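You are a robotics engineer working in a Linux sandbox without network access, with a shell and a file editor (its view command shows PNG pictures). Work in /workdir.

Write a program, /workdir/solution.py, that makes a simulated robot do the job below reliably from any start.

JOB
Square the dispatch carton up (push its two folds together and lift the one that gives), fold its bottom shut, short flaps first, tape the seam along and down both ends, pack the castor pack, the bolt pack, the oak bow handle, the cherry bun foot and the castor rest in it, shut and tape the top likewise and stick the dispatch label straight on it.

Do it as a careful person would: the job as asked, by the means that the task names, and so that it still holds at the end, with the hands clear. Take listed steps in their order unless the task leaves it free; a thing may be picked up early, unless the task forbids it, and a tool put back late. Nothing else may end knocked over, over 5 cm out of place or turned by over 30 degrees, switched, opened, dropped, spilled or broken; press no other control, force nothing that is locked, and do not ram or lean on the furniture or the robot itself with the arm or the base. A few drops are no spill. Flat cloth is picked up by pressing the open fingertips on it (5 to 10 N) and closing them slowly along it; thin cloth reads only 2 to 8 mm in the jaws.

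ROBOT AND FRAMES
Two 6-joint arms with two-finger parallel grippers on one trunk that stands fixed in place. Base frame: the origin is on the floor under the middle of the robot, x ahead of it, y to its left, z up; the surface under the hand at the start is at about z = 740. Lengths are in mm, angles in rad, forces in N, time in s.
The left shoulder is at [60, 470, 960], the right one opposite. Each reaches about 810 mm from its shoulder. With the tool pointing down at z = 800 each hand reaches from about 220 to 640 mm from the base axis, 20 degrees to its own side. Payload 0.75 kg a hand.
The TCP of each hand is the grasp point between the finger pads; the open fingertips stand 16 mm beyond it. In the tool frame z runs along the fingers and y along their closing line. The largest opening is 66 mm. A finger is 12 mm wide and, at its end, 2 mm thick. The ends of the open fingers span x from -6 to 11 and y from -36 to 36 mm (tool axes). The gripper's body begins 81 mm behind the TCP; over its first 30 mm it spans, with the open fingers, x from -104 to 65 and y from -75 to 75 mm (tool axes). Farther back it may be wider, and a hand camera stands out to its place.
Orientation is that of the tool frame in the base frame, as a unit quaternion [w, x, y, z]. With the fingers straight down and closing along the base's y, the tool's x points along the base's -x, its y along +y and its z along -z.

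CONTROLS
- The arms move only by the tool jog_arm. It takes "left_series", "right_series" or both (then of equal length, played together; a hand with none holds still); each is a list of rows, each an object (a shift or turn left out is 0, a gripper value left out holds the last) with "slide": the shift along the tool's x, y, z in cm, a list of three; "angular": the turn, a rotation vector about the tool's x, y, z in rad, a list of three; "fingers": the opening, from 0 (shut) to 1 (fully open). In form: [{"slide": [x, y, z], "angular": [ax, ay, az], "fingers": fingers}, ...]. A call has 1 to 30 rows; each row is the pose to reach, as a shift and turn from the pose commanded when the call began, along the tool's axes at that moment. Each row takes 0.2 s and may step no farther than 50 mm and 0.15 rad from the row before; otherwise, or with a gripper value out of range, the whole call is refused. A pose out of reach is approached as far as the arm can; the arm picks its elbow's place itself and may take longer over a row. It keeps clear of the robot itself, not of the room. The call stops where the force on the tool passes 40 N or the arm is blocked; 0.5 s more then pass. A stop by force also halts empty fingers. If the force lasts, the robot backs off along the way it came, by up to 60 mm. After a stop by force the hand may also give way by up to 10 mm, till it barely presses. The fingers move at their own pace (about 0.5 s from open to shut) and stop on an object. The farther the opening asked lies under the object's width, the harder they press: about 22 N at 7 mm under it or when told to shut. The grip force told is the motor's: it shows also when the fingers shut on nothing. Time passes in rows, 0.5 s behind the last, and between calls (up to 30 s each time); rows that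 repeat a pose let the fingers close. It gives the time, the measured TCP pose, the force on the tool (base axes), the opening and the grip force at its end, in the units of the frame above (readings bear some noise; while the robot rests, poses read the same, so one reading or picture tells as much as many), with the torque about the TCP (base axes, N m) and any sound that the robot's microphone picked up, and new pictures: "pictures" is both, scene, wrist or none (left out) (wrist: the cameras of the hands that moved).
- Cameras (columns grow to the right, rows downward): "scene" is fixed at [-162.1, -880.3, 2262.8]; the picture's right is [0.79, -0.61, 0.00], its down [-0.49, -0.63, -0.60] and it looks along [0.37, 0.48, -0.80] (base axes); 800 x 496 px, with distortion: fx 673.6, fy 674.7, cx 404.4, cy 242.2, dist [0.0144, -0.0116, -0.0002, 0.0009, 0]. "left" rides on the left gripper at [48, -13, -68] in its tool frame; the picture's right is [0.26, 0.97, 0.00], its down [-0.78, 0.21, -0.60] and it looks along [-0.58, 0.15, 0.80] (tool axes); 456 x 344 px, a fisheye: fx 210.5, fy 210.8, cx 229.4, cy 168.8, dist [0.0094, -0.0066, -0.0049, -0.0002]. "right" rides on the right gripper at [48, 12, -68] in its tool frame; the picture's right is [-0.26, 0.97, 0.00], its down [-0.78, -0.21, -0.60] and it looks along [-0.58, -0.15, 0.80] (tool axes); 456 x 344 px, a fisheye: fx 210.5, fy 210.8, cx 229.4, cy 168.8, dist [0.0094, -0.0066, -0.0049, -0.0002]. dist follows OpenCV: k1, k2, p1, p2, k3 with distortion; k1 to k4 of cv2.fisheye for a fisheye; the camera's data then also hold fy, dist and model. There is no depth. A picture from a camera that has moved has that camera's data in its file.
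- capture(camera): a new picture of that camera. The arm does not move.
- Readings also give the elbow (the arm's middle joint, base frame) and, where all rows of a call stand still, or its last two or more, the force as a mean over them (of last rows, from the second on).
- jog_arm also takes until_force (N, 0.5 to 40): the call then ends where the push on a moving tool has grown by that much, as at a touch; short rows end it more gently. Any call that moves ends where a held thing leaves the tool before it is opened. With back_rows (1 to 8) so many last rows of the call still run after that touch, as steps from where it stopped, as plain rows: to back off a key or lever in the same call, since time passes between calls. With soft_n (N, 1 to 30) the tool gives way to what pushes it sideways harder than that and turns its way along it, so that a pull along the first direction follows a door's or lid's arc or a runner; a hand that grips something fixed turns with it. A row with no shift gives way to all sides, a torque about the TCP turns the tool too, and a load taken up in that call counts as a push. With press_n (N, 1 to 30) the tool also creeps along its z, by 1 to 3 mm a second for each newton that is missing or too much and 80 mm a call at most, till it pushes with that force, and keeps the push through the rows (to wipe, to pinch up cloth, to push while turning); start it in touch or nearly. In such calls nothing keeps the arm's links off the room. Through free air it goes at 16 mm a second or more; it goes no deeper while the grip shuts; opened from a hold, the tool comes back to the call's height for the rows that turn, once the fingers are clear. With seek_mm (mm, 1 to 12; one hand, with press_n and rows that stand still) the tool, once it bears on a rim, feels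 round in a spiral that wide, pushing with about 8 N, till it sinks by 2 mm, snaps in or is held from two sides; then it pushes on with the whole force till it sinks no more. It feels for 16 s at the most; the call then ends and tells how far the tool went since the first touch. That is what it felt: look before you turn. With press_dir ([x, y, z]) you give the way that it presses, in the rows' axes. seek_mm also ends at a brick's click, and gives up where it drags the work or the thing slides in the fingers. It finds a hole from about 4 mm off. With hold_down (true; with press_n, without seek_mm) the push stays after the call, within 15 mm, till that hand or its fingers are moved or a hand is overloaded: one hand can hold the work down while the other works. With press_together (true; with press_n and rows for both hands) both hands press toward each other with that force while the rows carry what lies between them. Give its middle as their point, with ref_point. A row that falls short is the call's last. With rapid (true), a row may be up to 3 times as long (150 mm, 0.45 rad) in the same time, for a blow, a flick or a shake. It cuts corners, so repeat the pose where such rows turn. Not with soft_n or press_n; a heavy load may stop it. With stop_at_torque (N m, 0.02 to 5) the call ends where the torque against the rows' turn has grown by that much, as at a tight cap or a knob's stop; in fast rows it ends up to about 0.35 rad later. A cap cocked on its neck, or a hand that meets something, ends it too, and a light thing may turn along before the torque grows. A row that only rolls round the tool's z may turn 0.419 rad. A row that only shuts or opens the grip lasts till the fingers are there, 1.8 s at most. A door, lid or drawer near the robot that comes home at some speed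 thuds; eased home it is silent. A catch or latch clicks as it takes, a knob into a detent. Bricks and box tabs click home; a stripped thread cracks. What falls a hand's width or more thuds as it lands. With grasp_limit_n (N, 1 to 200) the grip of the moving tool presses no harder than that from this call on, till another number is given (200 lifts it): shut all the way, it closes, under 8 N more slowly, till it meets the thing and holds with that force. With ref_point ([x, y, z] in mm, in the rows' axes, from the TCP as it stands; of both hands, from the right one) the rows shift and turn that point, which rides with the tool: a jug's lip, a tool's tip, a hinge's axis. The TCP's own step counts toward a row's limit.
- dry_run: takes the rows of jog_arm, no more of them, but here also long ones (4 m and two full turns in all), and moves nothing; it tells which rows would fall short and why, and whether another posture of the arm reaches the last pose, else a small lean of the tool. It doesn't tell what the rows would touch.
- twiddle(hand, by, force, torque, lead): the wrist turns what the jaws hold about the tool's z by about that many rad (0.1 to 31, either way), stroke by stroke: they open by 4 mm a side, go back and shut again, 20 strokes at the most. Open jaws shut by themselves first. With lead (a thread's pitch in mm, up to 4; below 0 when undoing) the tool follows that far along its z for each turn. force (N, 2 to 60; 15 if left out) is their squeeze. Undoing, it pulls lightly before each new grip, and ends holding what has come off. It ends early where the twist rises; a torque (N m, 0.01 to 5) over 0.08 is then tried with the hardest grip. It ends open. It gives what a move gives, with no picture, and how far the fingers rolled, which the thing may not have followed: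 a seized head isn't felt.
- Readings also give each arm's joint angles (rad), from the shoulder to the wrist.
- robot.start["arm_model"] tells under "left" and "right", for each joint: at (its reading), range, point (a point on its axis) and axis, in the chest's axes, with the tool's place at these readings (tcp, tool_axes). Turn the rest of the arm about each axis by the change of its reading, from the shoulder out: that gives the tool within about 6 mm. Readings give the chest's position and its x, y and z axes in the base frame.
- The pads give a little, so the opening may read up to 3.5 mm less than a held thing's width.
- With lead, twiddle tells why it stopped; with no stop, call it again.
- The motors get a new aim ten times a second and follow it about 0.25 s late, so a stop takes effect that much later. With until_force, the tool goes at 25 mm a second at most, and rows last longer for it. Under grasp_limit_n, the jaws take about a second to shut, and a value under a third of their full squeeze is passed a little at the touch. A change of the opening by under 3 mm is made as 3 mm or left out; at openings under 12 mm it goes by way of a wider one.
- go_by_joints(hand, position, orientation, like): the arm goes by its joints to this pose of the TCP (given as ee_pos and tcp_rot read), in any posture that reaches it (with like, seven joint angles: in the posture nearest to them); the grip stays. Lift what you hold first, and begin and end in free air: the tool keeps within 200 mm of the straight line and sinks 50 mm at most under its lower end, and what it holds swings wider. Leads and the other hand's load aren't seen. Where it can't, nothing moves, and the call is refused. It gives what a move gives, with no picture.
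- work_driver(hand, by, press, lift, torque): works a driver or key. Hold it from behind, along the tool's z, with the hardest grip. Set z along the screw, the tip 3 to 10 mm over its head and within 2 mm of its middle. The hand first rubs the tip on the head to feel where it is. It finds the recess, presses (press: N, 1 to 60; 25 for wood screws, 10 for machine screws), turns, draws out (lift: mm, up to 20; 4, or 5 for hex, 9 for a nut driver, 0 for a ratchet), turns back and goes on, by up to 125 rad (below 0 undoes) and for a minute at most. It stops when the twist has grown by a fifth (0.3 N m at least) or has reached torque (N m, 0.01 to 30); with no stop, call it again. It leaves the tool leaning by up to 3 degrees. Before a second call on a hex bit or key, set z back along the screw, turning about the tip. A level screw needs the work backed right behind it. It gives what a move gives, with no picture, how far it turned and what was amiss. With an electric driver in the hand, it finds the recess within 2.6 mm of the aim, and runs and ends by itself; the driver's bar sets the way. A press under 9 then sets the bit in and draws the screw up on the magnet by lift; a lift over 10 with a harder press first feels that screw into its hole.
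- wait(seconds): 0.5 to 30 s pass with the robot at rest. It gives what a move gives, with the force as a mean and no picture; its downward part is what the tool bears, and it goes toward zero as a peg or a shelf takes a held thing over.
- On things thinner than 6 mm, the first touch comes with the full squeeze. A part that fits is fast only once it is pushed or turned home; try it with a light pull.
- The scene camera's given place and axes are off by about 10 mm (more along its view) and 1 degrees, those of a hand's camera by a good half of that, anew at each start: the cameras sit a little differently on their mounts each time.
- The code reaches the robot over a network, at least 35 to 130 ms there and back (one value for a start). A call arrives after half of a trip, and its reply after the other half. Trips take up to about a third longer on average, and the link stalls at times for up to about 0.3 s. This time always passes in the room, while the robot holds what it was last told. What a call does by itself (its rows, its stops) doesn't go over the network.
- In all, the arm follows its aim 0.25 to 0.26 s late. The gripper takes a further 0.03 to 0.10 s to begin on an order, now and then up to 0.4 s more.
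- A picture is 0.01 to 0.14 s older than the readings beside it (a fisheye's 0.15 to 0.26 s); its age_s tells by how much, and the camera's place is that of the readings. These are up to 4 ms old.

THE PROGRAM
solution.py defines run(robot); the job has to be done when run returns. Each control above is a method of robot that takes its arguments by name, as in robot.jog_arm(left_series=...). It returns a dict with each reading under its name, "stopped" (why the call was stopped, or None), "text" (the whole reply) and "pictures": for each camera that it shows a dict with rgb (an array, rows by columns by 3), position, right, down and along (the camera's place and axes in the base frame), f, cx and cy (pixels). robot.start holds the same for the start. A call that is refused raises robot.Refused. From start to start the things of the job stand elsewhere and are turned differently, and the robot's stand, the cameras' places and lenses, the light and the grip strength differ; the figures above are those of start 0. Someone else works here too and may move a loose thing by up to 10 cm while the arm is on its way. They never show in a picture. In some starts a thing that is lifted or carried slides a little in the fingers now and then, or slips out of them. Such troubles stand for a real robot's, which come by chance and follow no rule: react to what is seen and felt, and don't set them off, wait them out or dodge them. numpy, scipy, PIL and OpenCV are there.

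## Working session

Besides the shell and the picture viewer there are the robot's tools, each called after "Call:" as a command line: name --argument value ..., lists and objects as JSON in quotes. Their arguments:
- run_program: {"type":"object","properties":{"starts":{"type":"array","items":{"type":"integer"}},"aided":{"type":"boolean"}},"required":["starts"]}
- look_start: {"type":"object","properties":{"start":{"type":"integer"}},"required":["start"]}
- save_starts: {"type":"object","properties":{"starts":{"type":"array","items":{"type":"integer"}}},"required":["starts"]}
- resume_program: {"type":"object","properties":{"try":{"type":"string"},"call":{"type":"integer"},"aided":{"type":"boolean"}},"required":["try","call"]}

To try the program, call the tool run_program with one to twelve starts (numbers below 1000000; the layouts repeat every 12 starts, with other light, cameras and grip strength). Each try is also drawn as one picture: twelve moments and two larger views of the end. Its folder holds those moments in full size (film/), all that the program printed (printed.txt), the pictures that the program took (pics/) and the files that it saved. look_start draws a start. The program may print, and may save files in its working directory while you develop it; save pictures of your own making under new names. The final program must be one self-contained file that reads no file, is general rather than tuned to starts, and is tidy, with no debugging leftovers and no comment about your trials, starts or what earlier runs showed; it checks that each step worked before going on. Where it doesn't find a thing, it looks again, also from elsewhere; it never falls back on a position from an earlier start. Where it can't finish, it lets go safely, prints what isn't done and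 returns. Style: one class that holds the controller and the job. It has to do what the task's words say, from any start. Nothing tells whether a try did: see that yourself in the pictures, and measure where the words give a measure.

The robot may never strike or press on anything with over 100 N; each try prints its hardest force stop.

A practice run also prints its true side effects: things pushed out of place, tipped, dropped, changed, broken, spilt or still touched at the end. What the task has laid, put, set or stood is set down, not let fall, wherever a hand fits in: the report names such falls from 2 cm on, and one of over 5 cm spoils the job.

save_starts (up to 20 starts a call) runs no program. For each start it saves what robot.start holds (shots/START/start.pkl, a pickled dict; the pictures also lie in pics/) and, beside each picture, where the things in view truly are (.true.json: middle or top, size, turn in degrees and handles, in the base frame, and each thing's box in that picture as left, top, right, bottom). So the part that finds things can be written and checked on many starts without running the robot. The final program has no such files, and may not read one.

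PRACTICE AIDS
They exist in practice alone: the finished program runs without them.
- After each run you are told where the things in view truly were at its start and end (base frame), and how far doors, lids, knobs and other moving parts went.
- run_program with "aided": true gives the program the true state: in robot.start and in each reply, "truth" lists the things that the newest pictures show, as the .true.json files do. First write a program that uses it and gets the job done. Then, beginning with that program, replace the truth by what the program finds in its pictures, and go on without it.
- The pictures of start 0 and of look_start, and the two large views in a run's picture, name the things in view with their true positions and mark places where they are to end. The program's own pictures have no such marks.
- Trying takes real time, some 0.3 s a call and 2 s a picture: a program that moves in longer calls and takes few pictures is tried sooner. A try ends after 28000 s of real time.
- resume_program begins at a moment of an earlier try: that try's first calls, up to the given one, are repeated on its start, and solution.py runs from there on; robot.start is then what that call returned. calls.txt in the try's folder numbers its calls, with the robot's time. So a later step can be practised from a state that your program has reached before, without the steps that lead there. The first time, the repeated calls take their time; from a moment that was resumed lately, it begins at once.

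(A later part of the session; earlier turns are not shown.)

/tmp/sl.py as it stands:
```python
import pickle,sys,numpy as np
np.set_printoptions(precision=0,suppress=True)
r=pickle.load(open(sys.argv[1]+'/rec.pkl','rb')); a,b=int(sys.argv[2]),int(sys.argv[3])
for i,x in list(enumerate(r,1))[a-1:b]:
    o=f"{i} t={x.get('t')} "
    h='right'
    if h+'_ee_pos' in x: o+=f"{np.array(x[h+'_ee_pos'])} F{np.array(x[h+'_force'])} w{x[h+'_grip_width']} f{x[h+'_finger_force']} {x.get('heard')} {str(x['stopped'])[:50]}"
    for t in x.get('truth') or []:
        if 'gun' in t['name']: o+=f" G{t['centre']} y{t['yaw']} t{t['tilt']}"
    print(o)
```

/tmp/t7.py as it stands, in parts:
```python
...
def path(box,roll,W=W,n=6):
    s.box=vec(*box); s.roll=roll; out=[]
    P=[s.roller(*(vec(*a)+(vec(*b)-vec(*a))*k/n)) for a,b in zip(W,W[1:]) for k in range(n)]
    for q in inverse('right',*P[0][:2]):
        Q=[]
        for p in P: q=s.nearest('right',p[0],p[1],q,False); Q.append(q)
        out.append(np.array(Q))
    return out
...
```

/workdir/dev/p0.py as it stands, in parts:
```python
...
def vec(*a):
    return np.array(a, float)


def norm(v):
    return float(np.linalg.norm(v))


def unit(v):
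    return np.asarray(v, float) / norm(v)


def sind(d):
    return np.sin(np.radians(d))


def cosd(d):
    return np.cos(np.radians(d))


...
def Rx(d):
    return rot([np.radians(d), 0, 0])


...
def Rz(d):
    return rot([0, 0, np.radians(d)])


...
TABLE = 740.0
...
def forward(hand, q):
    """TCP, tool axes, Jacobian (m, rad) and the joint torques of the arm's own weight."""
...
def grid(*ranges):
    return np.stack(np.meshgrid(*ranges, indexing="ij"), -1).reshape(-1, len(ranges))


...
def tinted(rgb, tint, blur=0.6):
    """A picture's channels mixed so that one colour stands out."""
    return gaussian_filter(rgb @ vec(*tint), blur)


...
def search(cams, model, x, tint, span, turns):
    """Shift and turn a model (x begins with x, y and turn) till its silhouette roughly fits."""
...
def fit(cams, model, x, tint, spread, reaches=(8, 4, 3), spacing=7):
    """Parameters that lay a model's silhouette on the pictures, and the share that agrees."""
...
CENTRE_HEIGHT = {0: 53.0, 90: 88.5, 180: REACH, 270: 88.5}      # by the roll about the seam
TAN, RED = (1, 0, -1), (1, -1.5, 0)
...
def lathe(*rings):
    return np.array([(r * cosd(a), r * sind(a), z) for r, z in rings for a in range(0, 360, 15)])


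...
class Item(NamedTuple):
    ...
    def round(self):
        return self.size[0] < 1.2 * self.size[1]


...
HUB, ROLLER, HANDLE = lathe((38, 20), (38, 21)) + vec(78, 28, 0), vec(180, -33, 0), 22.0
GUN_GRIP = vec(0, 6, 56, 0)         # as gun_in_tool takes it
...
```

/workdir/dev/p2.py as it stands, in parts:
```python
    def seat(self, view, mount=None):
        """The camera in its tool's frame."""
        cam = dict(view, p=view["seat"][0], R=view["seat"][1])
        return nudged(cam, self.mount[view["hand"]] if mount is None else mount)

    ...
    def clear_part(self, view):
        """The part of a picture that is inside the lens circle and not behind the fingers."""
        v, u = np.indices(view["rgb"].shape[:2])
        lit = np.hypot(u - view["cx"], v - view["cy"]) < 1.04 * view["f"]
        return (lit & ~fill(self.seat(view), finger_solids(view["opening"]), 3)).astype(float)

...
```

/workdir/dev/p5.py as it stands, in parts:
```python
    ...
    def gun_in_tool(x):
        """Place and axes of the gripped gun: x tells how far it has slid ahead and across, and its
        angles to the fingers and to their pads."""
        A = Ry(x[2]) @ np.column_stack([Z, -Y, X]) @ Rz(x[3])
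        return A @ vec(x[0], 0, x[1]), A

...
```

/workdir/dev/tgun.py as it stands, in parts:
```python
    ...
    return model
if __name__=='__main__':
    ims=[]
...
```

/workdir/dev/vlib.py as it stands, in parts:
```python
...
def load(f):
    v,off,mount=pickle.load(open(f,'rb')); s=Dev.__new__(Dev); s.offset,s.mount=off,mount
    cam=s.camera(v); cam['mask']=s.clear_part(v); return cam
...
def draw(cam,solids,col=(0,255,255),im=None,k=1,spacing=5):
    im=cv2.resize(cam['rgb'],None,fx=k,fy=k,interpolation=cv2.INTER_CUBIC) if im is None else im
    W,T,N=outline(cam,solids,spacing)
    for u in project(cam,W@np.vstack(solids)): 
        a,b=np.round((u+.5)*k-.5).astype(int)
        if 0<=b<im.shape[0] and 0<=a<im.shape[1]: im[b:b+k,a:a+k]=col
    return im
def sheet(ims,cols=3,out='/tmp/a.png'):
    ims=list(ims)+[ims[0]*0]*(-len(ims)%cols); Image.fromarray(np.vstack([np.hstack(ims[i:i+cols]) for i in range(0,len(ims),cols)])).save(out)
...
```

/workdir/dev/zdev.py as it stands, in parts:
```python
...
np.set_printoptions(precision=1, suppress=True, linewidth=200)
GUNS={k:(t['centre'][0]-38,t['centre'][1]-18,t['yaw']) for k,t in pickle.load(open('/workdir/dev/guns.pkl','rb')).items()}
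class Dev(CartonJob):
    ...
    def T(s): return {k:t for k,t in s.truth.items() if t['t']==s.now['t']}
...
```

Call:
resume_program --try "runs/081_start23" --call 291 --aided true

```text
start 23: the program ran to its end; ended at 569 s after 12 calls; force stops 0; side effects: none; picture: runs/084_start23/film.png
truly, at the start (base frame, mm): castor pack middle [684.0, 342.0, 757.0], turned -152.0 degrees; dispatch carton inside top [430.0, 19.0, 828.0], turned -102.0 degrees; bolt pack middle [466.0, 283.0, 755.0], turned -44.0 degrees; oak bow handle middle [673.0, 146.0, 755.0], turned -48.0 degrees; cherry bun foot middle [538.0, 418.0, 759.0], turned 165.0 degrees; castor rest middle [366.0, 281.0, 749.0], turned -48.0 degrees; dispatch label middle [444.0, -547.0, 815.0], turned -63.0 degrees; dispatch carton back bottom flap middle [347.0, -138.0, 752.0], turned to 0.0 degrees (shut 90.0, open 0.0); dispatch carton right bottom flap middle [344.0, -173.0, 745.0], turned to -0.0 degrees (shut 90.0, open 0.0); dispatch carton front bottom flap middle [382.0, 29.0, 742.0], turned to 0.0 degrees (shut 90.0, open 0.0); dispatch carton left bottom flap middle [393.0, 62.0, 749.0], turned to 0.0 degrees (shut 90.0, open 0.0); dispatch carton back wall middle [439.0, -157.0, 752.0], turned to 178.0 degrees (shut 90.0, open 0.0); dispatch carton right wall middle [432.0, -191.0, 745.0], turned to 2.0 degrees (shut 90.0, open 0.0); dispatch carton left wall middle [481.0, 44.0, 749.0], turned to 2.0 degrees (shut 90.0, open 0.0); dispatch carton back top flap middle [531.0, -176.0, 752.0], turned to 0.0 degrees (shut 90.0, open 0.0); dispatch carton right top flap middle [520.0, -210.0, 745.0], turned to -0.0 degrees (shut 90.0, open 0.0)
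truly, at the end (base frame, mm): dispatch carton middle [488.0, -13.0, 792.0], turned -90.0 degrees; castor pack middle [459.0, -5.0, 763.0], turned 88.0 degrees; dispatch carton inside top [401.0, -13.0, 748.0], turned -90.0 degrees; bolt pack middle [396.0, -22.0, 761.0], turned -91.0 degrees; oak bow handle middle [337.0, -14.0, 762.0], turned -91.0 degrees; cherry bun foot middle [538.0, 420.0, 759.0], turned 175.0 degrees; castor rest middle [366.0, 281.0, 749.0], turned -48.0 degrees; dispatch label middle [444.0, -547.0, 815.0], turned -63.0 degrees; dispatch carton right top flap middle [401.0, -135.0, 882.0], turned to -0.0 degrees (shut 90.0, open 0.0); dispatch carton back top flap middle [314.0, -13.0, 886.0], turned to 0.4 degrees (shut 90.0, open 0.0); dispatch carton front top flap middle [487.0, -13.0, 886.0], turned to 0.8 degrees (shut 90.0, open 0.0); dispatch carton right wall middle [401.0, -135.0, 792.0], turned to 90.0 degrees (shut 90.0, open 0.0); dispatch carton back wall middle [314.0, -13.0, 792.0], turned to 90.0 degrees (shut 90.0, open 0.0); dispatch carton left top flap middle [401.0, 109.0, 882.0], turned to 0.4 degrees (shut 90.0, open 0.0); dispatch carton right bottom flap middle [401.0, -91.0, 746.0], turned to 89.9 degrees (shut 90.0, open 0.0); dispatch carton back bottom flap middle [357.0, -13.0, 742.0], turned to 90.1 degrees (shut 90.0, open 0.0)
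truly, parts that move: dispatch carton back bottom flap turns from 90 (shut) to 0 (open) degrees: 0 at the start, -1.5 to 90.3 on the way, 90.1 at the end; dispatch carton right bottom flap turns from 90 (shut) to 0 (open) degrees: -0 at the start, -0 to 147.3 on the way, 89.9 at the end; dispatch carton front bottom flap turns from 90 (shut) to 0 (open) degrees: 0 at the start, -1.5 to 90.3 on the way, 90.1 at the end; dispatch carton left bottom flap turns from 90 (shut) to 0 (open) degrees: 0 at the start, 0 to 147.5 on the way, 89.9 at the end; dispatch carton back wall turns from 90 (shut) to 0 (open) degrees: 178 at the start, 45 to 178 on the way, 90 at the end; dispatch carton right wall turns from 90 (shut) to 0 (open) degrees: 2 at the start, 2 to 135 on the way, 90 at the end; dispatch carton left wall turns from 90 (shut) to 0 (open) degrees: 2 at the start, 2 to 135 on the way, 90 at the end; dispatch carton back top flap turns from 90 (shut) to 0 (open) degrees: 0 at the start, -2.5 to 2 on the way, 0.4 at the end
```

```bash
cd /workdir; dev/lg | cut -c1-150
```

```text
resumed 291 0.4
292 559.7 52.9 5.6
293 560.6 [536.8 414.6 787.6] [5 3.1 9.9] [536.0, 419.0, 777.0] 1 52.9 5.4
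294 561.4 [536.6 414.4 808.5] [4.8 2.5 10.8] [536.0, 418.0, 797.0] 0 52.9 5.6
295 562.2 [536.6 416.3 826.3] [5.6 2.1 10.4] [535.0, 420.0, 815.0] 1 52.9 5.2
296 563.0 [536.3 416.6 847.6] [5 2 9.8] [535.0, 420.0, 837.0] 1 52.9 5.4
297 563.8 [536 416.4 867.2] [5 2.2 10.5] [535.0, 420.0, 856.0] 1 52.9 5.4
298 564.8 [536.1 416.5 887.7] [4.5 1.2 10 ] [535.0, 419.0, 877.0] 1 52.9 4.9
299 565.6 [536.9 416.6 907 ] [21.2 -3.3 75 ] [535.0, 419.0, 829.0] 1 52.9 0.1
 >> 300 heard: thud | stopped in row 1 (left hand): the held thing left the tool; the commanded pose is now the measured one
!! a move ended early: stopped in row 1 (left hand): the held thing left the tool; the commanded pose is now the measured one
300 566.6 [536.7 416.6 927 ] [40.6 -6.6 162.9] [538.0, 420.0, 759.0] 0 39.8 0.1
301 567.4 [537.3 416.4 945.9] [44.8 -6.9 181.4] [538.0, 420.0, 759.0] 0 27.8 0.1
302 568.5 [537.3 418.6 970.3] [49.9 -11.4 205 ] [538.0, 420.0, 759.0] 0 9.8 0.0
303 569.3 [538.3 418.6 987 ] [54.4 -12.7 221.1] [538.0, 420.0, 759.0] 0 0.0 22.2
real 17 s, sim 569 s
```

```bash
cd /workdir; ls -d runs/07[5-9]* runs/080*
for r in 076_start23 076_start25 076_start28; do echo $r; dev/lg runs/$r | grep -B4 -A2 'left the tool; the commanded pose is now the measured one$' | grep -v '!!' | head -8 | cut -c1-140; done; python3 /tmp/sl.py runs/076_start25 340 345; python3 /tmp/sl.py runs/076_start28 190 195
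```

```text
runs/075_start0
runs/076_start18
runs/076_start21
runs/076_start22
runs/076_start23
runs/076_start25
runs/076_start27
runs/076_start28
runs/076_start29
runs/077_start28
runs/078_start14
runs/078_start23
runs/078_start25
runs/078_start28
runs/078_start31
runs/078_start32
runs/079_start28
runs/080_start23
runs/080_start25
076_start23
 in hand [1.4 -2.3 58.6 0.1] 0.96
163 measured g56 tw-0.8 true [-435 49 40] model [-433 46 45] F [-0.1 -0.1 -6.8]
 fit 166 [416.1 -81 134.9 -0.1] q0.97 err [-8.9 -1 0.9]
 astride 4
 >> 170 stopped in row 25 (right hand): the held thing left the tool; the commanded pose is now the measured one
 MOVED 171 red tape gun [560.0, -355.0, 971.0] [733.0, -443.0, 789.0]
 fit 176 [415.8 -83 134.8 -0.1] q0.95 err [-11.2 0 0.8]
076_start25
 >> 338 heard: snap
338 (185, 30, 35) g59 tw-7.5 true [207 5 21] model [183 -1 30] F [-0.2 -0.8 -5.5]
 in hand [1.5 1.9 41.2 0.2] 0.98
341 measured g41 tw-1.0 true [-365 57 79] model [-365 57 80] F [-1 -2.8 -5.3]
 >> 343 stopped in row 9 (right hand): the held thing left the tool; the commanded pose is now the measured one
 fit 349 [420.4 -91.1 135 0.9] q0.84 err [2.9 -1.1 1 ]
 fit 349 [420.4 -91.1 135 0.9] q0.65 err [2.9 -1.1 1 ]
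076_start28
177 measured g35 tw-1.1 true [-315 129 -19] model [-313 121 -20] F [-0.2 -0.6 -2.9]
 find tape gun [371.9 -363.9 -2.2] 0.9761904761904762
 near [-1.6 -1.3 0.6] 0.9090909090909091
 near [-2 0.7 0.3] 0.84375
 >> 193 stopped in row 6 (right hand): the held thing left the tool; the commanded pose is now the measured one
Traceback run:1773 g:1916 seal:1720 insist:733 lay_tape:1701 take_gun:1300 move:632 play:1908 play:604 Trouble('a move ended early: stopped 
real 544 s, sim 330 s
340 t=659.8 [ 456. -371.  970.] F[ 3.  1. -5.] w21.8 f27.9 None None G[492.0, -348.0, 961.0] y2.0 t15
341 t=None  G[492.0, -348.0, 961.0] y2.0 t15
342 t=660.7 [ 456. -371.  970.] F[ 3.  1. -4.] w21.8 f28.0 None None G[492.0, -348.0, 961.0] y2.0 t15
343 t=663.2 [ 468. -368.  818.] F[ 1. -1.  1.] w0.0 f21.9 None stopped in row 9 (right hand): the held thing left G[483.0, -344.0, 769.0] y-9.0 t0
344 t=666.7 [ 468. -368. 1107.] F[-0.  0. -0.] w0.0 f21.7 None None G[483.0, -344.0, 769.0] y-9.0 t0
345 t=667.5 [ 468. -368. 1108.] F[ 0.  1. -0.] w0.0 f22.2 None None G[483.0, -344.0, 769.0] y-9.0 t0
190 t=313.2 [ 372. -377.  769.] F[-1.  0.  1.] w49.9 f0.1 None None G[417.0, -345.0, 769.0] y-2.0 t0
191 t=315.0 [ 372. -377.  768.] F[-2.  1.  1.] w21.8 f23.6 None None G[417.0, -345.0, 769.0] y-2.0 t0
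192 t=316.4 [ 374. -374.  800.] F[ 1.  1. -6.] w21.8 f24.0 None None G[418.0, -346.0, 796.0] y-2.0 t11
193 t=318.6 [ 379. -367.  881.] F[0. 0. 0.] w0.0 f17.9 None stopped in row 6 (right hand): the held thing left G[395.0, -355.0, 769.0] y-7.0 t0
194 t=321.8 [ 379. -360. 1111.] F[-0.  1. -2.] w0.0 f17.5 None None
195 t=322.6 [ 379. -360. 1113.] F[-0.  0. -1.] w0.0 f17.7 None None
```

```bash
cd /workdir; sed -n '/^def search/,/^def lathe/p' dev/p0.py | head -90; sed -n '/def clear_part/,/def sight/p' dev/p?.py; grep -h 'in hand' runs/081_start*/log.txt | awk '{print $NF}' | sort -n | tr '\n' ' '
```

```text
def search(cams, model, x, tint, span, turns):
    """Shift and turn a model (x begins with x, y and turn) till its silhouette roughly fits."""
    shifts = grid(*[np.linspace(-span, span, 13)] * 2, [0])
    images = [tinted(cam["rgb"], tint, 1 + span / 40) for cam in cams]
    best = []
    for turn in turns:
        solids, score = model(x + turn * np.eye(len(x))[2]), 0
        for cam, image in zip(cams, images):
            W, T, N = outline(cam, solids, 6 + span / 5)
            score += contrast(cam, np.minimum(image, 110), cam["mask"], W @ np.vstack(solids) + shifts[:, None],
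                              T, N, 2 + span / 15)
        best.append((score.max(), *shifts[score.argmax(), :2], turn))
    return x + np.r_[max(best)[1:], np.zeros(len(x) - 3)]


def fit(cams, model, x, tint, spread, reaches=(8, 4, 3), spacing=7):
    """Parameters that lay a model's silhouette on the pictures, and the share that agrees."""
    images, start = [tinted(cam["rgb"], tint) for cam in cams], x
    for reach in reaches:
        solids, found, count = model(x), [], 0
        for cam, image in zip(cams, images):
            W, T, N = outline(cam, solids, spacing)
            U, n, ok, seen = find_edges(cam, image, cam["mask"], W @ np.vstack(solids), T, N, reach)
            found.append((cam, W[ok], U[ok], n[ok]))
            count += max(seen.sum(), len(W) / 3)

        def misses(x, found=found):
            corners = np.vstack(model(x))
            return np.concatenate([((project(cam, W @ corners) - U) * n).sum(1) for cam, W, U, n in found])

        x = least_squares(lambda x: np.r_[misses(x), (x - start) / spread], x, loss="cauchy",
                          f_scale=reach / 3, max_nfev=10).x
    slack = [1.2 + 1.5 * cam["f"] / np.linalg.norm(W @ np.vstack(solids) - cam["p"], axis=1) for cam, W, _, _ in found]
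    return x, np.sum(np.abs(misses(x)) < np.concatenate(slack)) / count


# ---------------------------------------------------------------- the things

LENGTH, WIDTH, HEIGHT, FLAP, BOARD = 240.0, 170.0, 101.0, 85.0, 3.5
REACH = 136.0                       # from the walls' middle to the edge of a straight flap
CENTRE_HEIGHT = {0: 53.0, 90: 88.5, 180: REACH, 270: 88.5}      # by the roll about the seam
TAN, RED = (1, 0, -1), (1, -1.5, 0)
VIEWS = ((320, 170, 1130, 0), (300, 170, 1010, -70), (340, 120, 1030, -50), (470, 260, 1020, 5),
         (430, 290, 960, 10), (460, 280, 1000, 85), (290, 240, 1150, 105))     # eye and heading
MIDDLE = vec(390, -10, 90)          # x, y and heading of the seam where the carton is turned over
BENCH = vec(420, -80, 136)          # where it is taped
DESK = vec(417, -69, 135)           # and where it is labelled


def block(a, b, c):
    return grid([-a / 2, a / 2], [-b / 2, b / 2], [0, c])


def lathe(*rings):
    def clear_part(self, view):
        """The part of a picture that is inside the lens circle and not behind the fingers."""
        v, u = np.indices(view["rgb"].shape[:2])
        lit = np.hypot(u - view["cx"], v - view["cy"]) < 1.04 * view["f"]
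        return (lit & ~fill(self.seat(view), finger_solids(view["opening"]), 3)).astype(float)

    # ------------------------------------------------------------ calibration

    def find_fingers(self, views):
        """Camera place in the tool, from the open fingers, which stay dark in all pictures."""
        image = -gaussian_filter(np.max([v["rgb"][..., 0] for v in views], 0).astype(float), 0.6)
        cam, (P, T, N), mask = self.seat(views[0], np.zeros(6)), finger_edges(), np.ones_like(image)
        shifts = grid(*[np.arange(-16, 16.1, 2)] * 3)
        best = shifts[contrast(cam, image, mask, P[::3] - shifts[:, None], T[::3], N[::3], 3).argmax()]
        return resect(nudged(cam, np.r_[best, 0, 0, 0]), image, mask, (P, T, N), (6, 4, 2),
                      vec(5, 5, 5, 10, 10, 10))

    def find_flat(self, view):
        """Rough x, y and turn of the flat carton anywhere on the table."""
        cam, image, mask = self.camera(view), tinted(view["rgb"], TAN), self.clear_part(view)
        image = gaussian_filter(np.clip(image, 0, 110), 3)
        spots = grid(np.arange(250, 650, 12), np.arange(-200, 280, 12), [TABLE])
        best = []
        for turn in range(-48, 49, 6):
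            P, T, N = placed([a[::3] for a in flat_edges()], 0, Rz(turn))
            score = contrast(cam, image, mask, P + spots[:, None], T, N, 6)
            best.append((score.max(), *spots[score.argmax()][:2], turn))
        return vec(*max(best)[1:])

    def sight_flat(self, view, flat):
0.15 0.19 0.19 0.22 0.22 0.26 0.34 0.34 0.38 0.38 0.38 0.49 0.49 0.56 0.56 0.59 0.61 0.62 0.75 0.82 0.89 0.90 0.90 0.90 0.92 0.92 0.93 0.93 0.93 0.93 0.93 0.94 0.94 0.94 0.94 0.94 0.94 0.94 0.94 0.94 0.94 0.95 0.95 0.96 0.96 0.96 0.96 0.96 0.96 0.96 0.96 0.96 0.96 0.96 0.96 0.96 0.96 0.96 0.96 0.96 0.96 0.96 0.96 0.96 0.96 0.96 0.96 0.96 0.96 0.96 0.96 0.96 0.97 0.97 0.97 0.97 0.97 0.97 0.97 0.97 0.97 0.97 0.97 0.97 0.97 0.98 0.98 0.98 0.98 0.98 0.98 0.98 0.98 0.98 0.98 0.98 0.98 0.98 0.98 0.98 0.98 0.98 0.98 0.98 0.98 0.98 0.98 0.98 0.98 0.98 0.98 0.98 0.98 0.98 0.98 1.00 1.00 1.00 1.00 1.00 1.00 1.00 1.00 1.00 1.00 1.00 1.00 1.00 1.00 1.00 1.00 1.00 1.00 1.00 1.00 1.00 1.00 
```

```bash
cd /workdir; cat > /tmp/hub.py <<'E'
import sys; sys.path.insert(0,'/workdir/dev')
from vlib import *
import re
def cases(runs):
    for d in runs:
        for l in open(d+'/log.txt'):
            m=re.match(r'(\d+) measured g(\d+) tw(\S+)',l)
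            if m: yield f'{d}/views/{int(m[1]):03d}_r.pkl',float(m[2]),float(m[3])
def seatcam(f):
    v,off,mount=pickle.load(open(f,'rb')); s=Dev.__new__(Dev); s.offset,s.mount=off,mount
    return dict(s.seat(v),mask=s.clear_part(v))
def model(x):
    p,A=Dev.gun_in_tool(x); return [p+HUB@A.T]
if __name__=='__main__':
    ims=[]
    for f,g,tw in list(cases(['runs/081_start23']))[:3]+list(cases(['runs/081_start31']))[:3]:
        cam=seatcam(f); x,q=fit([cam],model,vec(0,6,g,tw),RED,vec(1,1,5,2),(20,10,5),3); print(f,g,tw,x,q)
        im=np.clip(tinted(cam['rgb'],RED)*1.2+100,0,255).astype(np.uint8)[...,None].repeat(3,2)*(0.6+0.4*cam['mask'][...,None]); cam['rgb']=im.astype(np.uint8)
        im=draw(cam,model(vec(0,6,g,tw)),(255,255,0),spacing=3); im=draw(cam,model(x),im=im,spacing=3); ims.append(im[:200])
    sheet(ims)
E
python3 /tmp/hub.py
```

```text
runs/081_start23/views/109_r.pkl 57.0 -0.6 [ 2.7  7.1 56.8  2.3] 0.7125
runs/081_start23/views/117_r.pkl 54.0 -0.5 [ 7.3  6.7 60.1 -0. ] 0.6
runs/081_start23/views/121_r.pkl 55.0 7.0 [13.1  6.2 55.7 11.2] 0.7875
runs/081_start31/views/109_r.pkl 52.0 -0.7 [-2.4  4.7 53.  -0. ] 0.9782608695652174
runs/081_start31/views/117_r.pkl 50.0 -0.3 [-2.8  6.  50.6  0.5] 0.96
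runs/081_start31/views/121_r.pkl 50.0 7.9 [-15.6  19.5  43.9   9.9] 0.65
```

View /tmp/a.png

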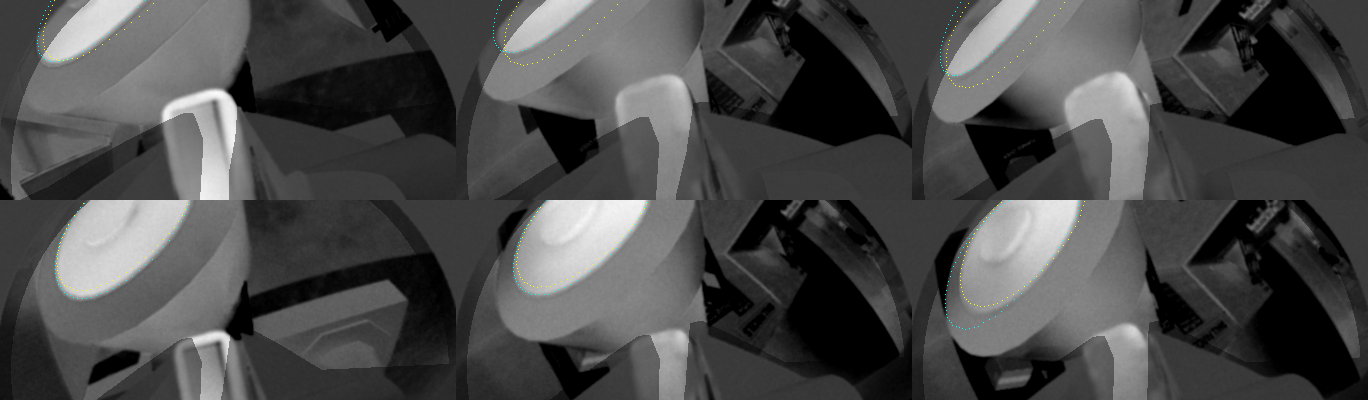

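```bash
cd /workdir; sed -n '/^def find_edges/,/^def resect/p' dev/p0.py; cat > /tmp/hub2.py <<'E'
import sys; sys.path.insert(0,'/tmp')
from hub import *
def mk(u0,v,w,c,w0=0):
    return np.vstack([grid([-60,u0-a],[-v+b,v-b],[w0-w+d,w0+w-d]) for a,b,d in ((0,c,c),(c,0,c),(c,c,0))])
H=mk(15,11,17,3)
def model2(x):
    p,A=Dev.gun_in_tool(x); return [p+HUB@A.T,p+H@A.T]
def cam2(f):
    cam=seatcam(f); v,u=np.indices(cam['rgb'].shape[:2])
    cam['mask']=((np.hypot(u-cam['cx'],v-cam['cy'])<1.04*cam['f'])&(v<cam['cy']+40)).astype(float); return cam
if __name__=='__main__':
    ims=[]
    for f,g,tw in list(cases(['runs/081_start23']))[:3]+list(cases(['runs/081_start31']))[:3]+list(cases(['runs/081_start30']))[:3]:
        cam=cam2(f); x,q=fit([cam],model,vec(0,6,g,tw),RED,vec(1,1,5,2),(20,10,5),3)
        if '23/' in f: x=vec(0 if '109' in f else 10,6,g,tw)
        print(f,g,tw,x,q)
        im=draw(cam,model2(x),spacing=2); ims.append(im[:240])
    sheet(ims)
E
python3 /tmp/hub2.py
```

```text
def find_edges(cam, image, mask, P, T, N, reach, least=12):
    """Where the image falls off most steeply, within reach pixels across each edge point."""
    u, n = edge_normals(cam, P, T, N)
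    s = np.arange(-reach - 1.5, reach + 1.6, 0.5)
    uv = u[:, None] + s[None, :, None] * n[:, None]
    v, m = sample(image, uv), sample(mask, uv, 0) > 0
    fall = (v[:, :-4] - v[:, 4:]) * (m[:, :-4] & m[:, 4:])
    s = s[2:-2]
    k = np.clip((fall * (1 - 0.3 * (s / reach) ** 2)).argmax(1), 1, len(s) - 2)
    a, b, c = (fall[np.arange(len(k)), k + d] for d in (-1, 0, 1))
    shift = s[k] + np.clip(0.25 * (a - c) / np.minimum(a - 2 * b + c, -1e-6), -0.5, 0.5)
    seen = m[:, m.shape[1] // 2]
    return u + shift[:, None] * n, n, seen & (b > least) & (a > 0) & (c > 0), seen


def fill(cam, solids, grow=0):
    """Mask of convex solids, each given by its corners."""
    mask = np.zeros(cam["rgb"].shape[:2], np.uint8)
    k = np.linspace(0, 1, 5)[:, None, None, None]
    for corners in solids:
        corners = np.asarray(corners, float)
        uv = project(cam, corners[None, None] * k + corners[None, :, None] * (1 - k)).reshape(-1, 2)
        cv2.fillConvexPoly(mask, cv2.convexHull(np.round(uv * 8).astype(np.int32)), 1, shift=3)
    return cv2.dilate(mask, np.ones((2 * grow + 1,) * 2, np.uint8)) > 0


def nudged(cam, x):
    """The camera shifted by x[:3] mm and turned by x[3:] mrad."""
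    return dict(cam, p=cam["p"] + x[:3], R=rot(x[3:] / 1000) @ cam["R"])


def grid(*ranges):
    return np.stack(np.meshgrid(*ranges, indexing="ij"), -1).reshape(-1, len(ranges))


def contrast(cam, image, mask, P, T, N, step):
    """Mean fall of the image across edge points; P may hold many guesses at once."""
    u, n = edge_normals(cam, P, T, N)
    a, b = u - step * n, u + step * n
    return ((sample(image, a) - sample(image, b)) * sample(mask, a, 0) * sample(mask, b, 0)).mean(-1)


def resect(cam, image, mask, model, reaches, spread):
runs/081_start23/views/109_r.pkl 57.0 -0.6 [ 0.   6.  57.  -0.6] 0.7125
runs/081_start23/views/117_r.pkl 54.0 -0.5 [10.   6.  54.  -0.5] 0.6
runs/081_start23/views/121_r.pkl 55.0 7.0 [10.  6. 55.  7.] 0.7875
runs/081_start31/views/109_r.pkl 52.0 -0.7 [-2.4  4.7 53.  -0. ] 0.9782608695652174
runs/081_start31/views/117_r.pkl 50.0 -0.3 [-2.8  6.  50.6  0.5] 0.96
runs/081_start31/views/121_r.pkl 50.0 7.9 [-15.6  19.5  43.9   9.9] 0.65
runs/081_start30/views/116_r.pkl 57.0 -1.8 [-3.2 10.7 56.7  1.4] 0.9772727272727273
runs/081_start30/views/131_r.pkl 55.0 -1.4 [ 0.1  6.7 56.2  2.6] 0.9583333333333334
runs/081_start30/views/139_r.pkl 54.0 -1.4 [-0.8  4.5 55.8  2.3] 0.9387755102040817
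```

View /tmp/a.png

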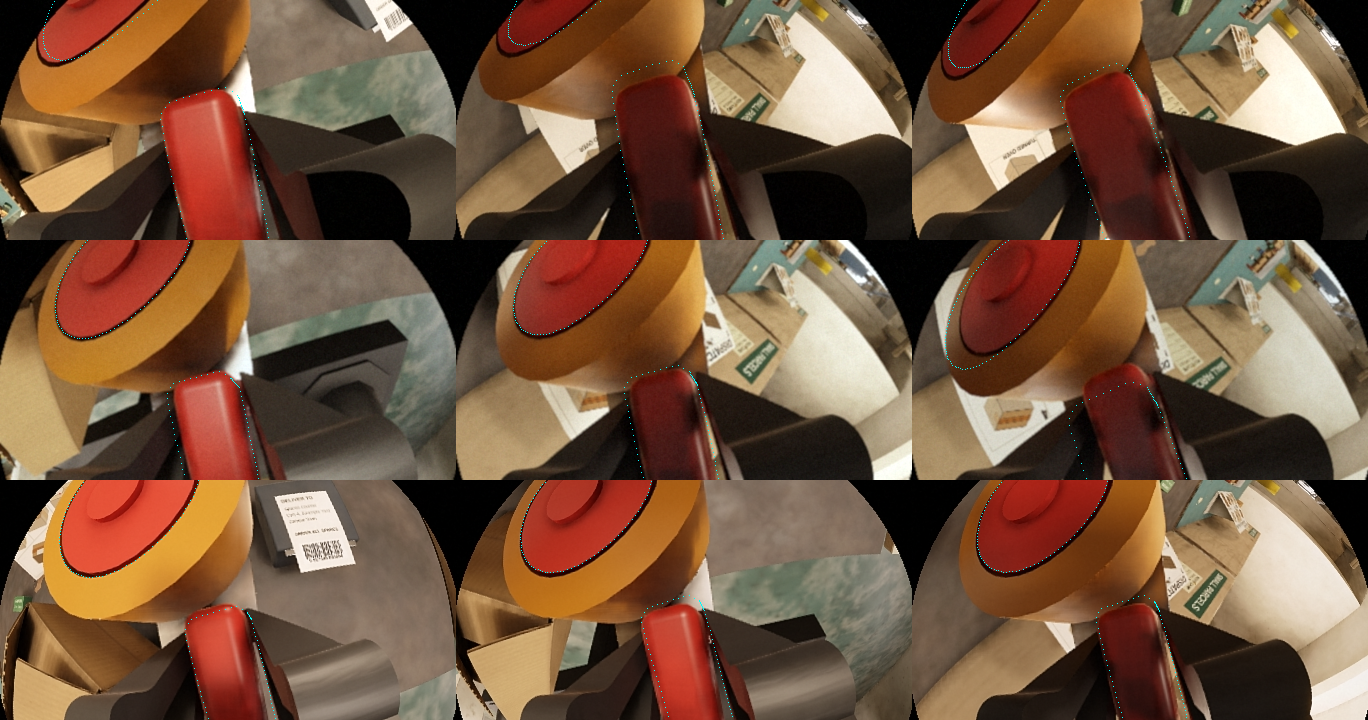

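```bash
cd /workdir; cat > /tmp/hub3.py <<'E'
import sys; sys.path.insert(0,'/tmp')
import hub2
from hub2 import *
H=mk(15,float(sys.argv[1]),17,3); hub2.H=H
print(len(H))
for d in sorted(glob.glob('runs/081_start*')):
    E=[]; x0=GUN_GRIP; o=''; last=0; t0=time.time()
    for f,g,tw in cases([d]):
        n=int(f[-9:-6])
        if n-last>12: x0=GUN_GRIP
        last=n
        cam=cam2(f); found=[]
        for turn in ((0,0,0,0),(0,0,0,7),(0,0,0,-7),(0,0,-10,0),(0,0,10,0),(12,0,0,0),(0,0,-20,0),(0,0,20,0)):
            x,q=fit([cam],model2,x0+turn,RED,vec(3,2,5,3),(16,8,4),3); found.append((q,x))
            if q>float(sys.argv[2]): break
        q,x=max(found,key=lambda a:a[0])
        if q>.55: x0=x*(1,1,1,0)
        E.append((x[0],x[1],x[2]-g,x[3]-tw,q,len(found)))
        if abs(x[2]-g)>4 or q<.6: o+=f' {n}:{x} g{g} tw{tw} q{q:.2f}'
    E=np.array(E); print(d[5:],len(E),'mean',E.mean(0).round(2).tolist(),'sd',E.std(0).round(1),'minq %.2f'%E[:,4].min(),'%.2fs'%((time.time()-t0)/len(E)),o)
    if '23' in d: print(E[:,0].round(), E[:,1].round())
E
python3 /tmp/hub3.py 10 0.75
```

```text
24
081_start14 32 mean [2.44, 9.92, 2.48, 0.97, 0.88, 1.84] sd [3.3 4.4 4.7 1.9 0.1 2. ] minq 0.73 0.04s  129:[ 5.8  6.2 58.7  2.5] g54.0 tw1.5 q0.82 137:[-5.4 19.8 54.5 -8.3] g41.0 tw-4.1 q0.78 316:[ 5.7  7.3 59.2  0.5] g55.0 tw-0.0 q0.94 318:[ 6.   5.4 60.6  1.8] g55.0 tw0.8 q0.73 369:[ 5.3  4.8 61.4  2.3] g56.0 tw2.3 q0.78 377:[-3.4 17.2 56.2 -7.7] g41.0 tw-2.4 q0.76 412:[-1.1  9.8 51.8 13.2] g56.0 tw10.3 q0.80 420:[ 9.  -4.9 72.9  0.9] g57.0 tw1.4 q0.75
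081_start23 16 mean [7.36, 8.03, 5.09, 0.69, 0.89, 1.44] sd [3.8 3.5 2.7 0.6 0.1 1.7] minq 0.66 0.03s  117:[ 6.4  6.4 61.9 -1. ] g54.0 tw-0.5 q0.84 121:[10.   4.1 64.2  7.5] g55.0 tw7.0 q0.92 125:[12.   7.2 58.8  0.4] g52.0 tw-0.3 q0.88 127:[12.5  6.7 58.8  1.3] g52.0 tw0.5 q0.83 179:[ 5.2  5.7 62.5 -0.7] g56.0 tw-0.8 q0.96 183:[ 6.7  3.  66.5  8.8] g57.0 tw7.9 q0.88 187:[ 7.7  5.7 64.3  0.4] g57.0 tw0.5 q0.89 189:[ 6.4  6.8 64.3  1.6] g59.0 tw1.0 q0.95 191:[ 5.3  6.3 63.1  2.2] g58.0 tw1.4 q0.78
[ 0.  6. 10. 12. 12. 12.  8. 14.  1.  5.  7.  8.  6.  5.  4.  5.] [ 8.  6.  4.  7.  7. 10. 16. 15.  7.  6.  3.  6.  7.  6. 10. 10.]
081_start28 16 mean [-2.24, 9.33, 1.37, 0.43, 0.84, 1.44] sd [1.3 2.  2.3 1.  0.1 1.7] minq 0.68 0.03s  121:[-2.1  6.7 52.1  7.8] g48.0 tw7.3 q0.90 322:[-1.2 10.9 49.1 -3.9] g40.0 tw-1.2 q0.79
081_start30 17 mean [-2.32, 9.83, -0.53, 2.02, 0.88, 1.0] sd [1.4 2.1 2.  0.6 0.  0. ] minq 0.79 0.02s  159:[-0.9 13.2 50.1 -1.1] g46.0 tw-1.5 q0.85 349:[-0.9 13.5 51.4 -1.1] g47.0 tw-1.7 q0.88
081_start31 32 mean [-0.72, 6.76, 0.93, 0.28, 0.88, 1.0] sd [2.7 2.1 2.8 0.6 0.1 0. ] minq 0.76 0.02s  143:[ 8.6  2.  46.9 -2.8] g38.0 tw-1.0 q0.90 192:[ 3.3  7.  46.9 -2.5] g40.0 tw-1.3 q0.90 241:[ 4.6  7.3 46.2 -2.4] g40.0 tw-1.0 q0.92 299:[ 2.6  6.5 46.2 -2.9] g39.0 tw-2.4 q0.87
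081_start32 24 mean [-0.28, 5.87, 0.75, 1.96, 0.87, 1.0] sd [2.3 1.3 1.6 1.  0.  0. ] minq 0.80 0.02s  160:[ 4.9  9.4 44.8 -1.6] g40.0 tw-1.2 q0.95 203:[ 3.1  8.2 44.4 -1.3] g40.0 tw-1.0 q0.94 401:[ 0.8  8.4 45.6 -1.7] g41.0 tw-0.7 q0.96
```

```bash
cd /workdir; cat > /tmp/hub4.py <<'E'
import sys; sys.path.insert(0,'/tmp')
import hub2
from hub2 import *
def true_roller(f):
    v,off,mount=pickle.load(open(f,'rb')); g=v['truth'].get('red tape gun')
    p,R=forward('right',v['q']+off['right'])[:2]
    c=R.T@(vec(*g['centre'])-p); k=R.T@(vec(*g['handles'][0])-p)
    d=c-k; u=unit(d*vec(1,0,1)); tw=np.degrees(np.arctan2(-d[1],norm(d[[0,2]])))-10.8
    ut=u*cosd(tw)-Y*sind(tw); vt=-Y*cosd(tw)-u*sind(tw); return k+236*ut-33*vt, np.column_stack([ut,vt,np.cross(ut,vt)])
DATA={d:[(f,g,tw,cam2(f),seatcam(f),*true_roller(f)) for f,g,tw in cases([d])] for d in sorted(glob.glob('runs/081_start*'))}
def test(name,measure):
    print(name)
    for d,rows in DATA.items():
        E=[]; last=0
        for f,g,tw,cam,old,rt,A in rows:
            n=int(f[-9:-6])
            if n-last>12: x0=GUN_GRIP
            last=n
            x,q=measure(cam,old,x0); x0=x*(1,1,1,0) if q>0 else x0
            p,B=Dev.gun_in_tool(x if q>0 else x0)
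            if g>44: E.append((*(A.T@(p+B@ROLLER-rt)),q))
        E=np.array(E); print('  ',d[-2:],'mean',E.mean(0)[:3],'sd',E.std(0)[:3],'max',np.abs(E-E.mean(0)).max(0)[:3],'fail',(E[:,3]<=0).sum())
def old(cam,old,x0):
    for turn in ((0, 0), (0, -7), (0, 7), (-10, 0), (10, 0), (-20, 0), (20, 0)):
        x,q=fit([old],model,x0+(0,0,*turn),RED,vec(1,1,5,2),(20,10,5),3)
        if q>.8: return x,q
    return x,0
def new(spread,v=10,u0=15,w=17,c=3,rows=40):
    H=mk(u0,v,w,c)
    def m2(x):
        p,A=Dev.gun_in_tool(x); return [p+HUB@A.T,p+H@A.T]
    def f(cam,old,x0):
        found=[]; cam=dict(cam,mask=cam['mask']*(np.arange(len(cam['mask']))<cam['cy']+rows)[:,None])
        for turn in ((0,0,0,0),(0,0,0,7),(0,0,0,-7),(0,0,-10,0),(0,0,10,0),(12,0,0,0),(0,0,-20,0),(0,0,20,0)):
            x,q=fit([cam],m2,x0+turn,RED,spread,(16,8,4),3); found.append((q,x))
            if q>.85: break
        q,x=max(found,key=lambda a:a[0]); return x,q*(q>.6)
    return f
if __name__=='__main__':
    test('old',old); test('new',new(vec(3,2,5,3))); test('new tight',new(vec(1,.5,5,2))); test('rows-20',new(vec(1,.5,5,2),rows=-20))
E
python3 /tmp/hub4.py
```

```text
old
   14 mean [ 6.6 12.3  6.3] sd [4.5 6.2 8.4] max [ 9.5 15.5 17.8] fail 0
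   23 mean [-5.  -5.4  6.3] sd [ 9.  10.8  9.7] max [17.4 25.3 21.5] fail 14
   28 mean [4.7 7.1 8.5] sd [2.  2.7 4.2] max [3.9 6.8 9.1] fail 0
   30 mean [1.8 9.9 0. ] sd [2.7 5.5 2.8] max [ 4.8 11.4  5.1] fail 0
   31 mean [1.3 1.3 2.2] sd [3.1 8.8 2.2] max [ 7.8 21.9  4.3] fail 4
   32 mean [ 3.2 13.3 -0.3] sd [2.7 4.6 3.2] max [ 5.5 10.2  7.7] fail 0
new
   14 mean [-1.   2.6  5.8] sd [ 2.4  3.5 10.3] max [ 5.1  7.9 34. ] fail 0
   23 mean [-1.3 -0.1 18.1] sd [3.7 2.6 8. ] max [ 7.3  5.6 12.7] fail 0
   28 mean [-0.3 -0.4 11.5] sd [1.7 1.7 6.1] max [ 3.2  3.8 13.7] fail 0
   30 mean [-2.2  4.6  0.2] sd [2.8 5.6 6.5] max [ 4.7 11.6 17.4] fail 0
   31 mean [0.8 3.1 2.5] sd [2.  2.7 3.3] max [4.9 5.7 7.3] fail 0
   32 mean [ 2.2 12.1 -0.8] sd [3.1 3.9 3.3] max [6.1 8.2 8.2] fail 0
new tight
   14 mean [-1.2  2.3  3.5] sd [ 2.1  3.  10.3] max [ 4.9  6.5 29.9] fail 0
   23 mean [-1.3  0.1 18.7] sd [3.7 2.9 8. ] max [ 7.3  7.3 12.4] fail 0
   28 mean [-0.3 -0.4 11.2] sd [1.6 1.7 5.9] max [ 3.1  3.6 13.4] fail 0
   30 mean [-1.7  5.4 -1.3] sd [2.2 6.3 2.3] max [ 4.3 10.7  4.3] fail 0
   31 mean [1.  3.2 2.5] sd [2.1 3.  3.2] max [4.8 9.  7.2] fail 0
   32 mean [ 2.2 12.  -0.9] sd [3.1 3.9 3.4] max [6.  8.2 8.3] fail 0
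rows-20
   14 mean [-1.4  2.4  2.6] sd [ 1.7  3.2 11. ] max [ 4.1  6.9 37.9] fail 0
   23 mean [-1.1  0.5 21.2] sd [3.7 3.4 8.6] max [ 7.8  9.4 12.8] fail 0
   28 mean [-0.   0.1 10.9] sd [1.3 1.4 5.1] max [ 3.   3.2 12.6] fail 0
   30 mean [-1.4  5.9 -1.2] sd [1.9 7.1 3. ] max [ 3.6 13.2  5.5] fail 0
   31 mean [0.3 2.7 1.5] sd [2.5 2.4 3.6] max [6.4 4.2 8.8] fail 0
   32 mean [ 2.4 12.3 -0.8] sd [3.  3.8 3.5] max [5.9 8.3 8.6] fail 0
```

```bash
cd /workdir; cat > /tmp/hub5.py <<'E'
import sys; sys.path.insert(0,'/tmp')
from hub4 import *
REF={}
for d,rows in DATA.items():
    L=open(d+'/log.txt').read()
    for f,*_ in rows:
        n=int(f[-9:-6]); m=re.search(r'\n%d measured.*?true \[(.*?)\]'%n,L); sn=pickle.load(open(f'{d}/snaps/{n}.pkl','rb'))[1]
        v,off,mount=pickle.load(open(f,'rb')); REF[f]=(vec(*map(float,m[1].split())),sn['box'],CENTRE_HEIGHT[sn['roll']]+51,forward('right',v['q']+off['right'])[:2])
def test2(name,measure,verbose=''):
    print(name); A=[]
    for d,rows in DATA.items():
        E=[]; last=0
        for f,g,tw,cam,old,rt,_ in rows:
            n=int(f[-9:-6])
            if n-last>12: x0=GUN_GRIP
            last=n
            x,q=measure(cam,old,x0); x0=x*(1,1,1,0) if q>0 else x0
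            p,B=Dev.gun_in_tool(x if q>0 else x0); t,box,rim,(P,R)=REF[f]
            m=Rz(-box[2])@(P+R@(p+B@ROLLER)-vec(*box[:2],TABLE+rim))
            if abs(t[1])<40 and norm(m-t)<45:
                E.append((*(m-t),q))
                if verbose and verbose in d: print('    ',n,x,t,m-t)
        E=np.array(E); A+=list(E); print('  ',d[-2:],len(E),'mean',E.mean(0)[:3],'sd',E.std(0)[:3],'max',np.abs(E).max(0)[:3],'fail',(E[:,3]<=0).sum())
    print('   rms',np.sqrt((np.array(A)**2).mean(0))[:3])
if __name__=='__main__':
    test2('old',old); test2('new tight',new(vec(1,.5,5,2)),'t23')
E
python3 /tmp/hub5.py
```

```text
old
   14 24 mean [-20.8   6.4  -5.9] sd [6.  8.3 8.9] max [31.8 15.8 24.2] fail 0
   23 8 mean [-8.9 -0.9 -2. ] sd [8.5 3.2 8.7] max [22.1  5.7 17.8] fail 7
   28 12 mean [-9.8 -2.8 -4.1] sd [2.9 3.8 5.4] max [13.7 10.5 12.9] fail 0
   30 12 mean [-12.7  -1.5  -0.9] sd [2.2 1.1 5.8] max [15.8  3.3  9. ] fail 0
   31 24 mean [-4.4  2.7  1.4] sd [8.3 2.9 5.6] max [14.8  8.5 12.7] fail 4
   32 21 mean [-9.1 -1.1  1.2] sd [4.1 1.2 7.2] max [15.6  3.  14.9] fail 0
   rms [14.   5.9  7.9]
new tight
   14 24 mean [-10.4   4.4   0.2] sd [ 2.8 10.4  1.3] max [15.7 32.8  3.2] fail 0
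     117 [ 7.   6.5 60.8 -0.4] [-177.   -3.   -7.] [-5.2 18.4 -2.2]
     121 [ 9.9  4.2 64.1  7.5] [-133.   -7.  -16.] [-7.1 26.2 -2.7]
     179 [ 5.1  5.8 62.3 -0.8] [-175.   -0.   -6.] [-8.1 18.7 -0.8]
     183 [ 6.5  3.4 66.1  8.7] [-133.   -1.  -14.] [-12.   25.9  -2.9]
     187 [ 7.8  5.6 64.4  0.4] [-54.  -5.  13.] [-9.4 24.8 -2.2]
     189 [ 7.   5.7 65.5  1.7] [28.  2. 12.] [-11.5  20.3  -0.6]
     191 [ 5.8  5.8 64.   2.3] [112.   3.  12.] [-12.   16.8  -0.1]
     193 [ 4.5 10.  60.8  0.4] [145.   7. -13.] [-9.4  8.   0.3]
   23 8 mean [-9.3 19.9 -1.4] sd [2.3 5.6 1.2] max [12.  26.2  2.9] fail 0
   28 12 mean [-2.6  0.8 -0.8] sd [2.  2.6 1.1] max [5.8 5.8 3.5] fail 0
   30 12 mean [-7.8 -2.7  1.6] sd [1.3 1.3 2.7] max [10.   4.9  5.3] fail 0
   31 24 mean [-5.8  2.6 -0.8] sd [2.9 3.3 2.4] max [12.1  9.2  8. ] fail 0
   32 21 mean [-7.9 -1.3  2.2] sd [3.6 1.5 6.2] max [13.6  4.1 15.6] fail 0
   rms [8.3 8.4 3.6]
```

```bash
cd /workdir; cat > /tmp/hub6.py <<'E'
import sys; sys.path.insert(0,'/tmp')
from hub2 import *
H=mk(15,10,17,3); RIM=lathe((53.8,28),(53.8,28.5))+vec(78,28,0)
def m3(x,S=(HUB,H)):
    p,A=Dev.gun_in_tool(x); A=A@Rx(x[4]); return [p+s@A.T for s in S]
ims=[]
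for f,g in (('23/views/109',57),('23/views/117',54),('23/views/179',56),('28/views/109',50),('28/views/117',49),('14/views/420',57)):
    f=sorted(glob.glob(f'runs/081_start{f[:-1]}?_r.pkl'),key=lambda k:abs(int(k[-9:-6])-int(f[-3:])))[0]
    cam=cam2(f); v,u=np.indices(cam['rgb'].shape[:2]); cam['mask']=(np.hypot(u-cam['cx'],v-cam['cy'])<1.04*cam['f'])*1.
    x,q=fit([cam],m3,vec(3,4,g,0,0),RED,vec(10,10,.01,3,5),(16,8,4),3); print(f,x,q,cam['f'],cam['p'])
    x2,q=fit([cam],m3,vec(3,4,g,0,0),RED,vec(10,10,10,3,5),(16,8,4),3); print('   ',x2,q)
    im=draw(cam,m3(x),spacing=2); im=draw(cam,m3(x,[RIM]),im=im,spacing=3); ims.append(im)
sheet(ims)
E
python3 /tmp/hub6.py
```

```text
runs/081_start23/views/109_r.pkl [-1.5  8.8 57.  -0.2  2.6] 0.93 210.5 [ 36.9  13.  -63.2]
    [-0.2  8.2 59.2 -0.7 -0.2] 0.93
runs/081_start23/views/117_r.pkl [ 4.2  9.  54.   1.2  5.9] 0.8260869565217391 210.5 [ 38.5  14.1 -63. ]
    [ 5.8  7.9 58.   0.1  1.8] 0.8775510204081632
runs/081_start23/views/179_r.pkl [ 3.1  7.  56.   0.2  3.3] 0.85 210.5 [ 39.3  14.1 -62.6]
    [ 4.1  7.1 60.1 -0.4  1.3] 0.85
runs/081_start28/views/109_r.pkl [-4.6 10.6 50.   0.7  2.5] 0.9038461538461539 210.5 [ 41.4  14.2 -66.6]
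    [-3.3  9.7 55.3 -1.2 -0.9] 0.8666666666666667
runs/081_start28/views/117_r.pkl [-4.7  8.9 49.  -0.9  0.9] 0.7766990291262136 210.5 [ 39.2  13.7 -65.4]
    [-3.6  8.2 52.6 -1.8 -1.3] 0.7619047619047619
runs/081_start14/views/420_r.pkl [ 7.5  5.2 57.   3.9 -1.8] 0.7117117117117117 210.5 [ 43.1  14.1 -68.7]
    [ 7.4  5.9 55.   4.5 -0.5] 0.7207207207207207
```

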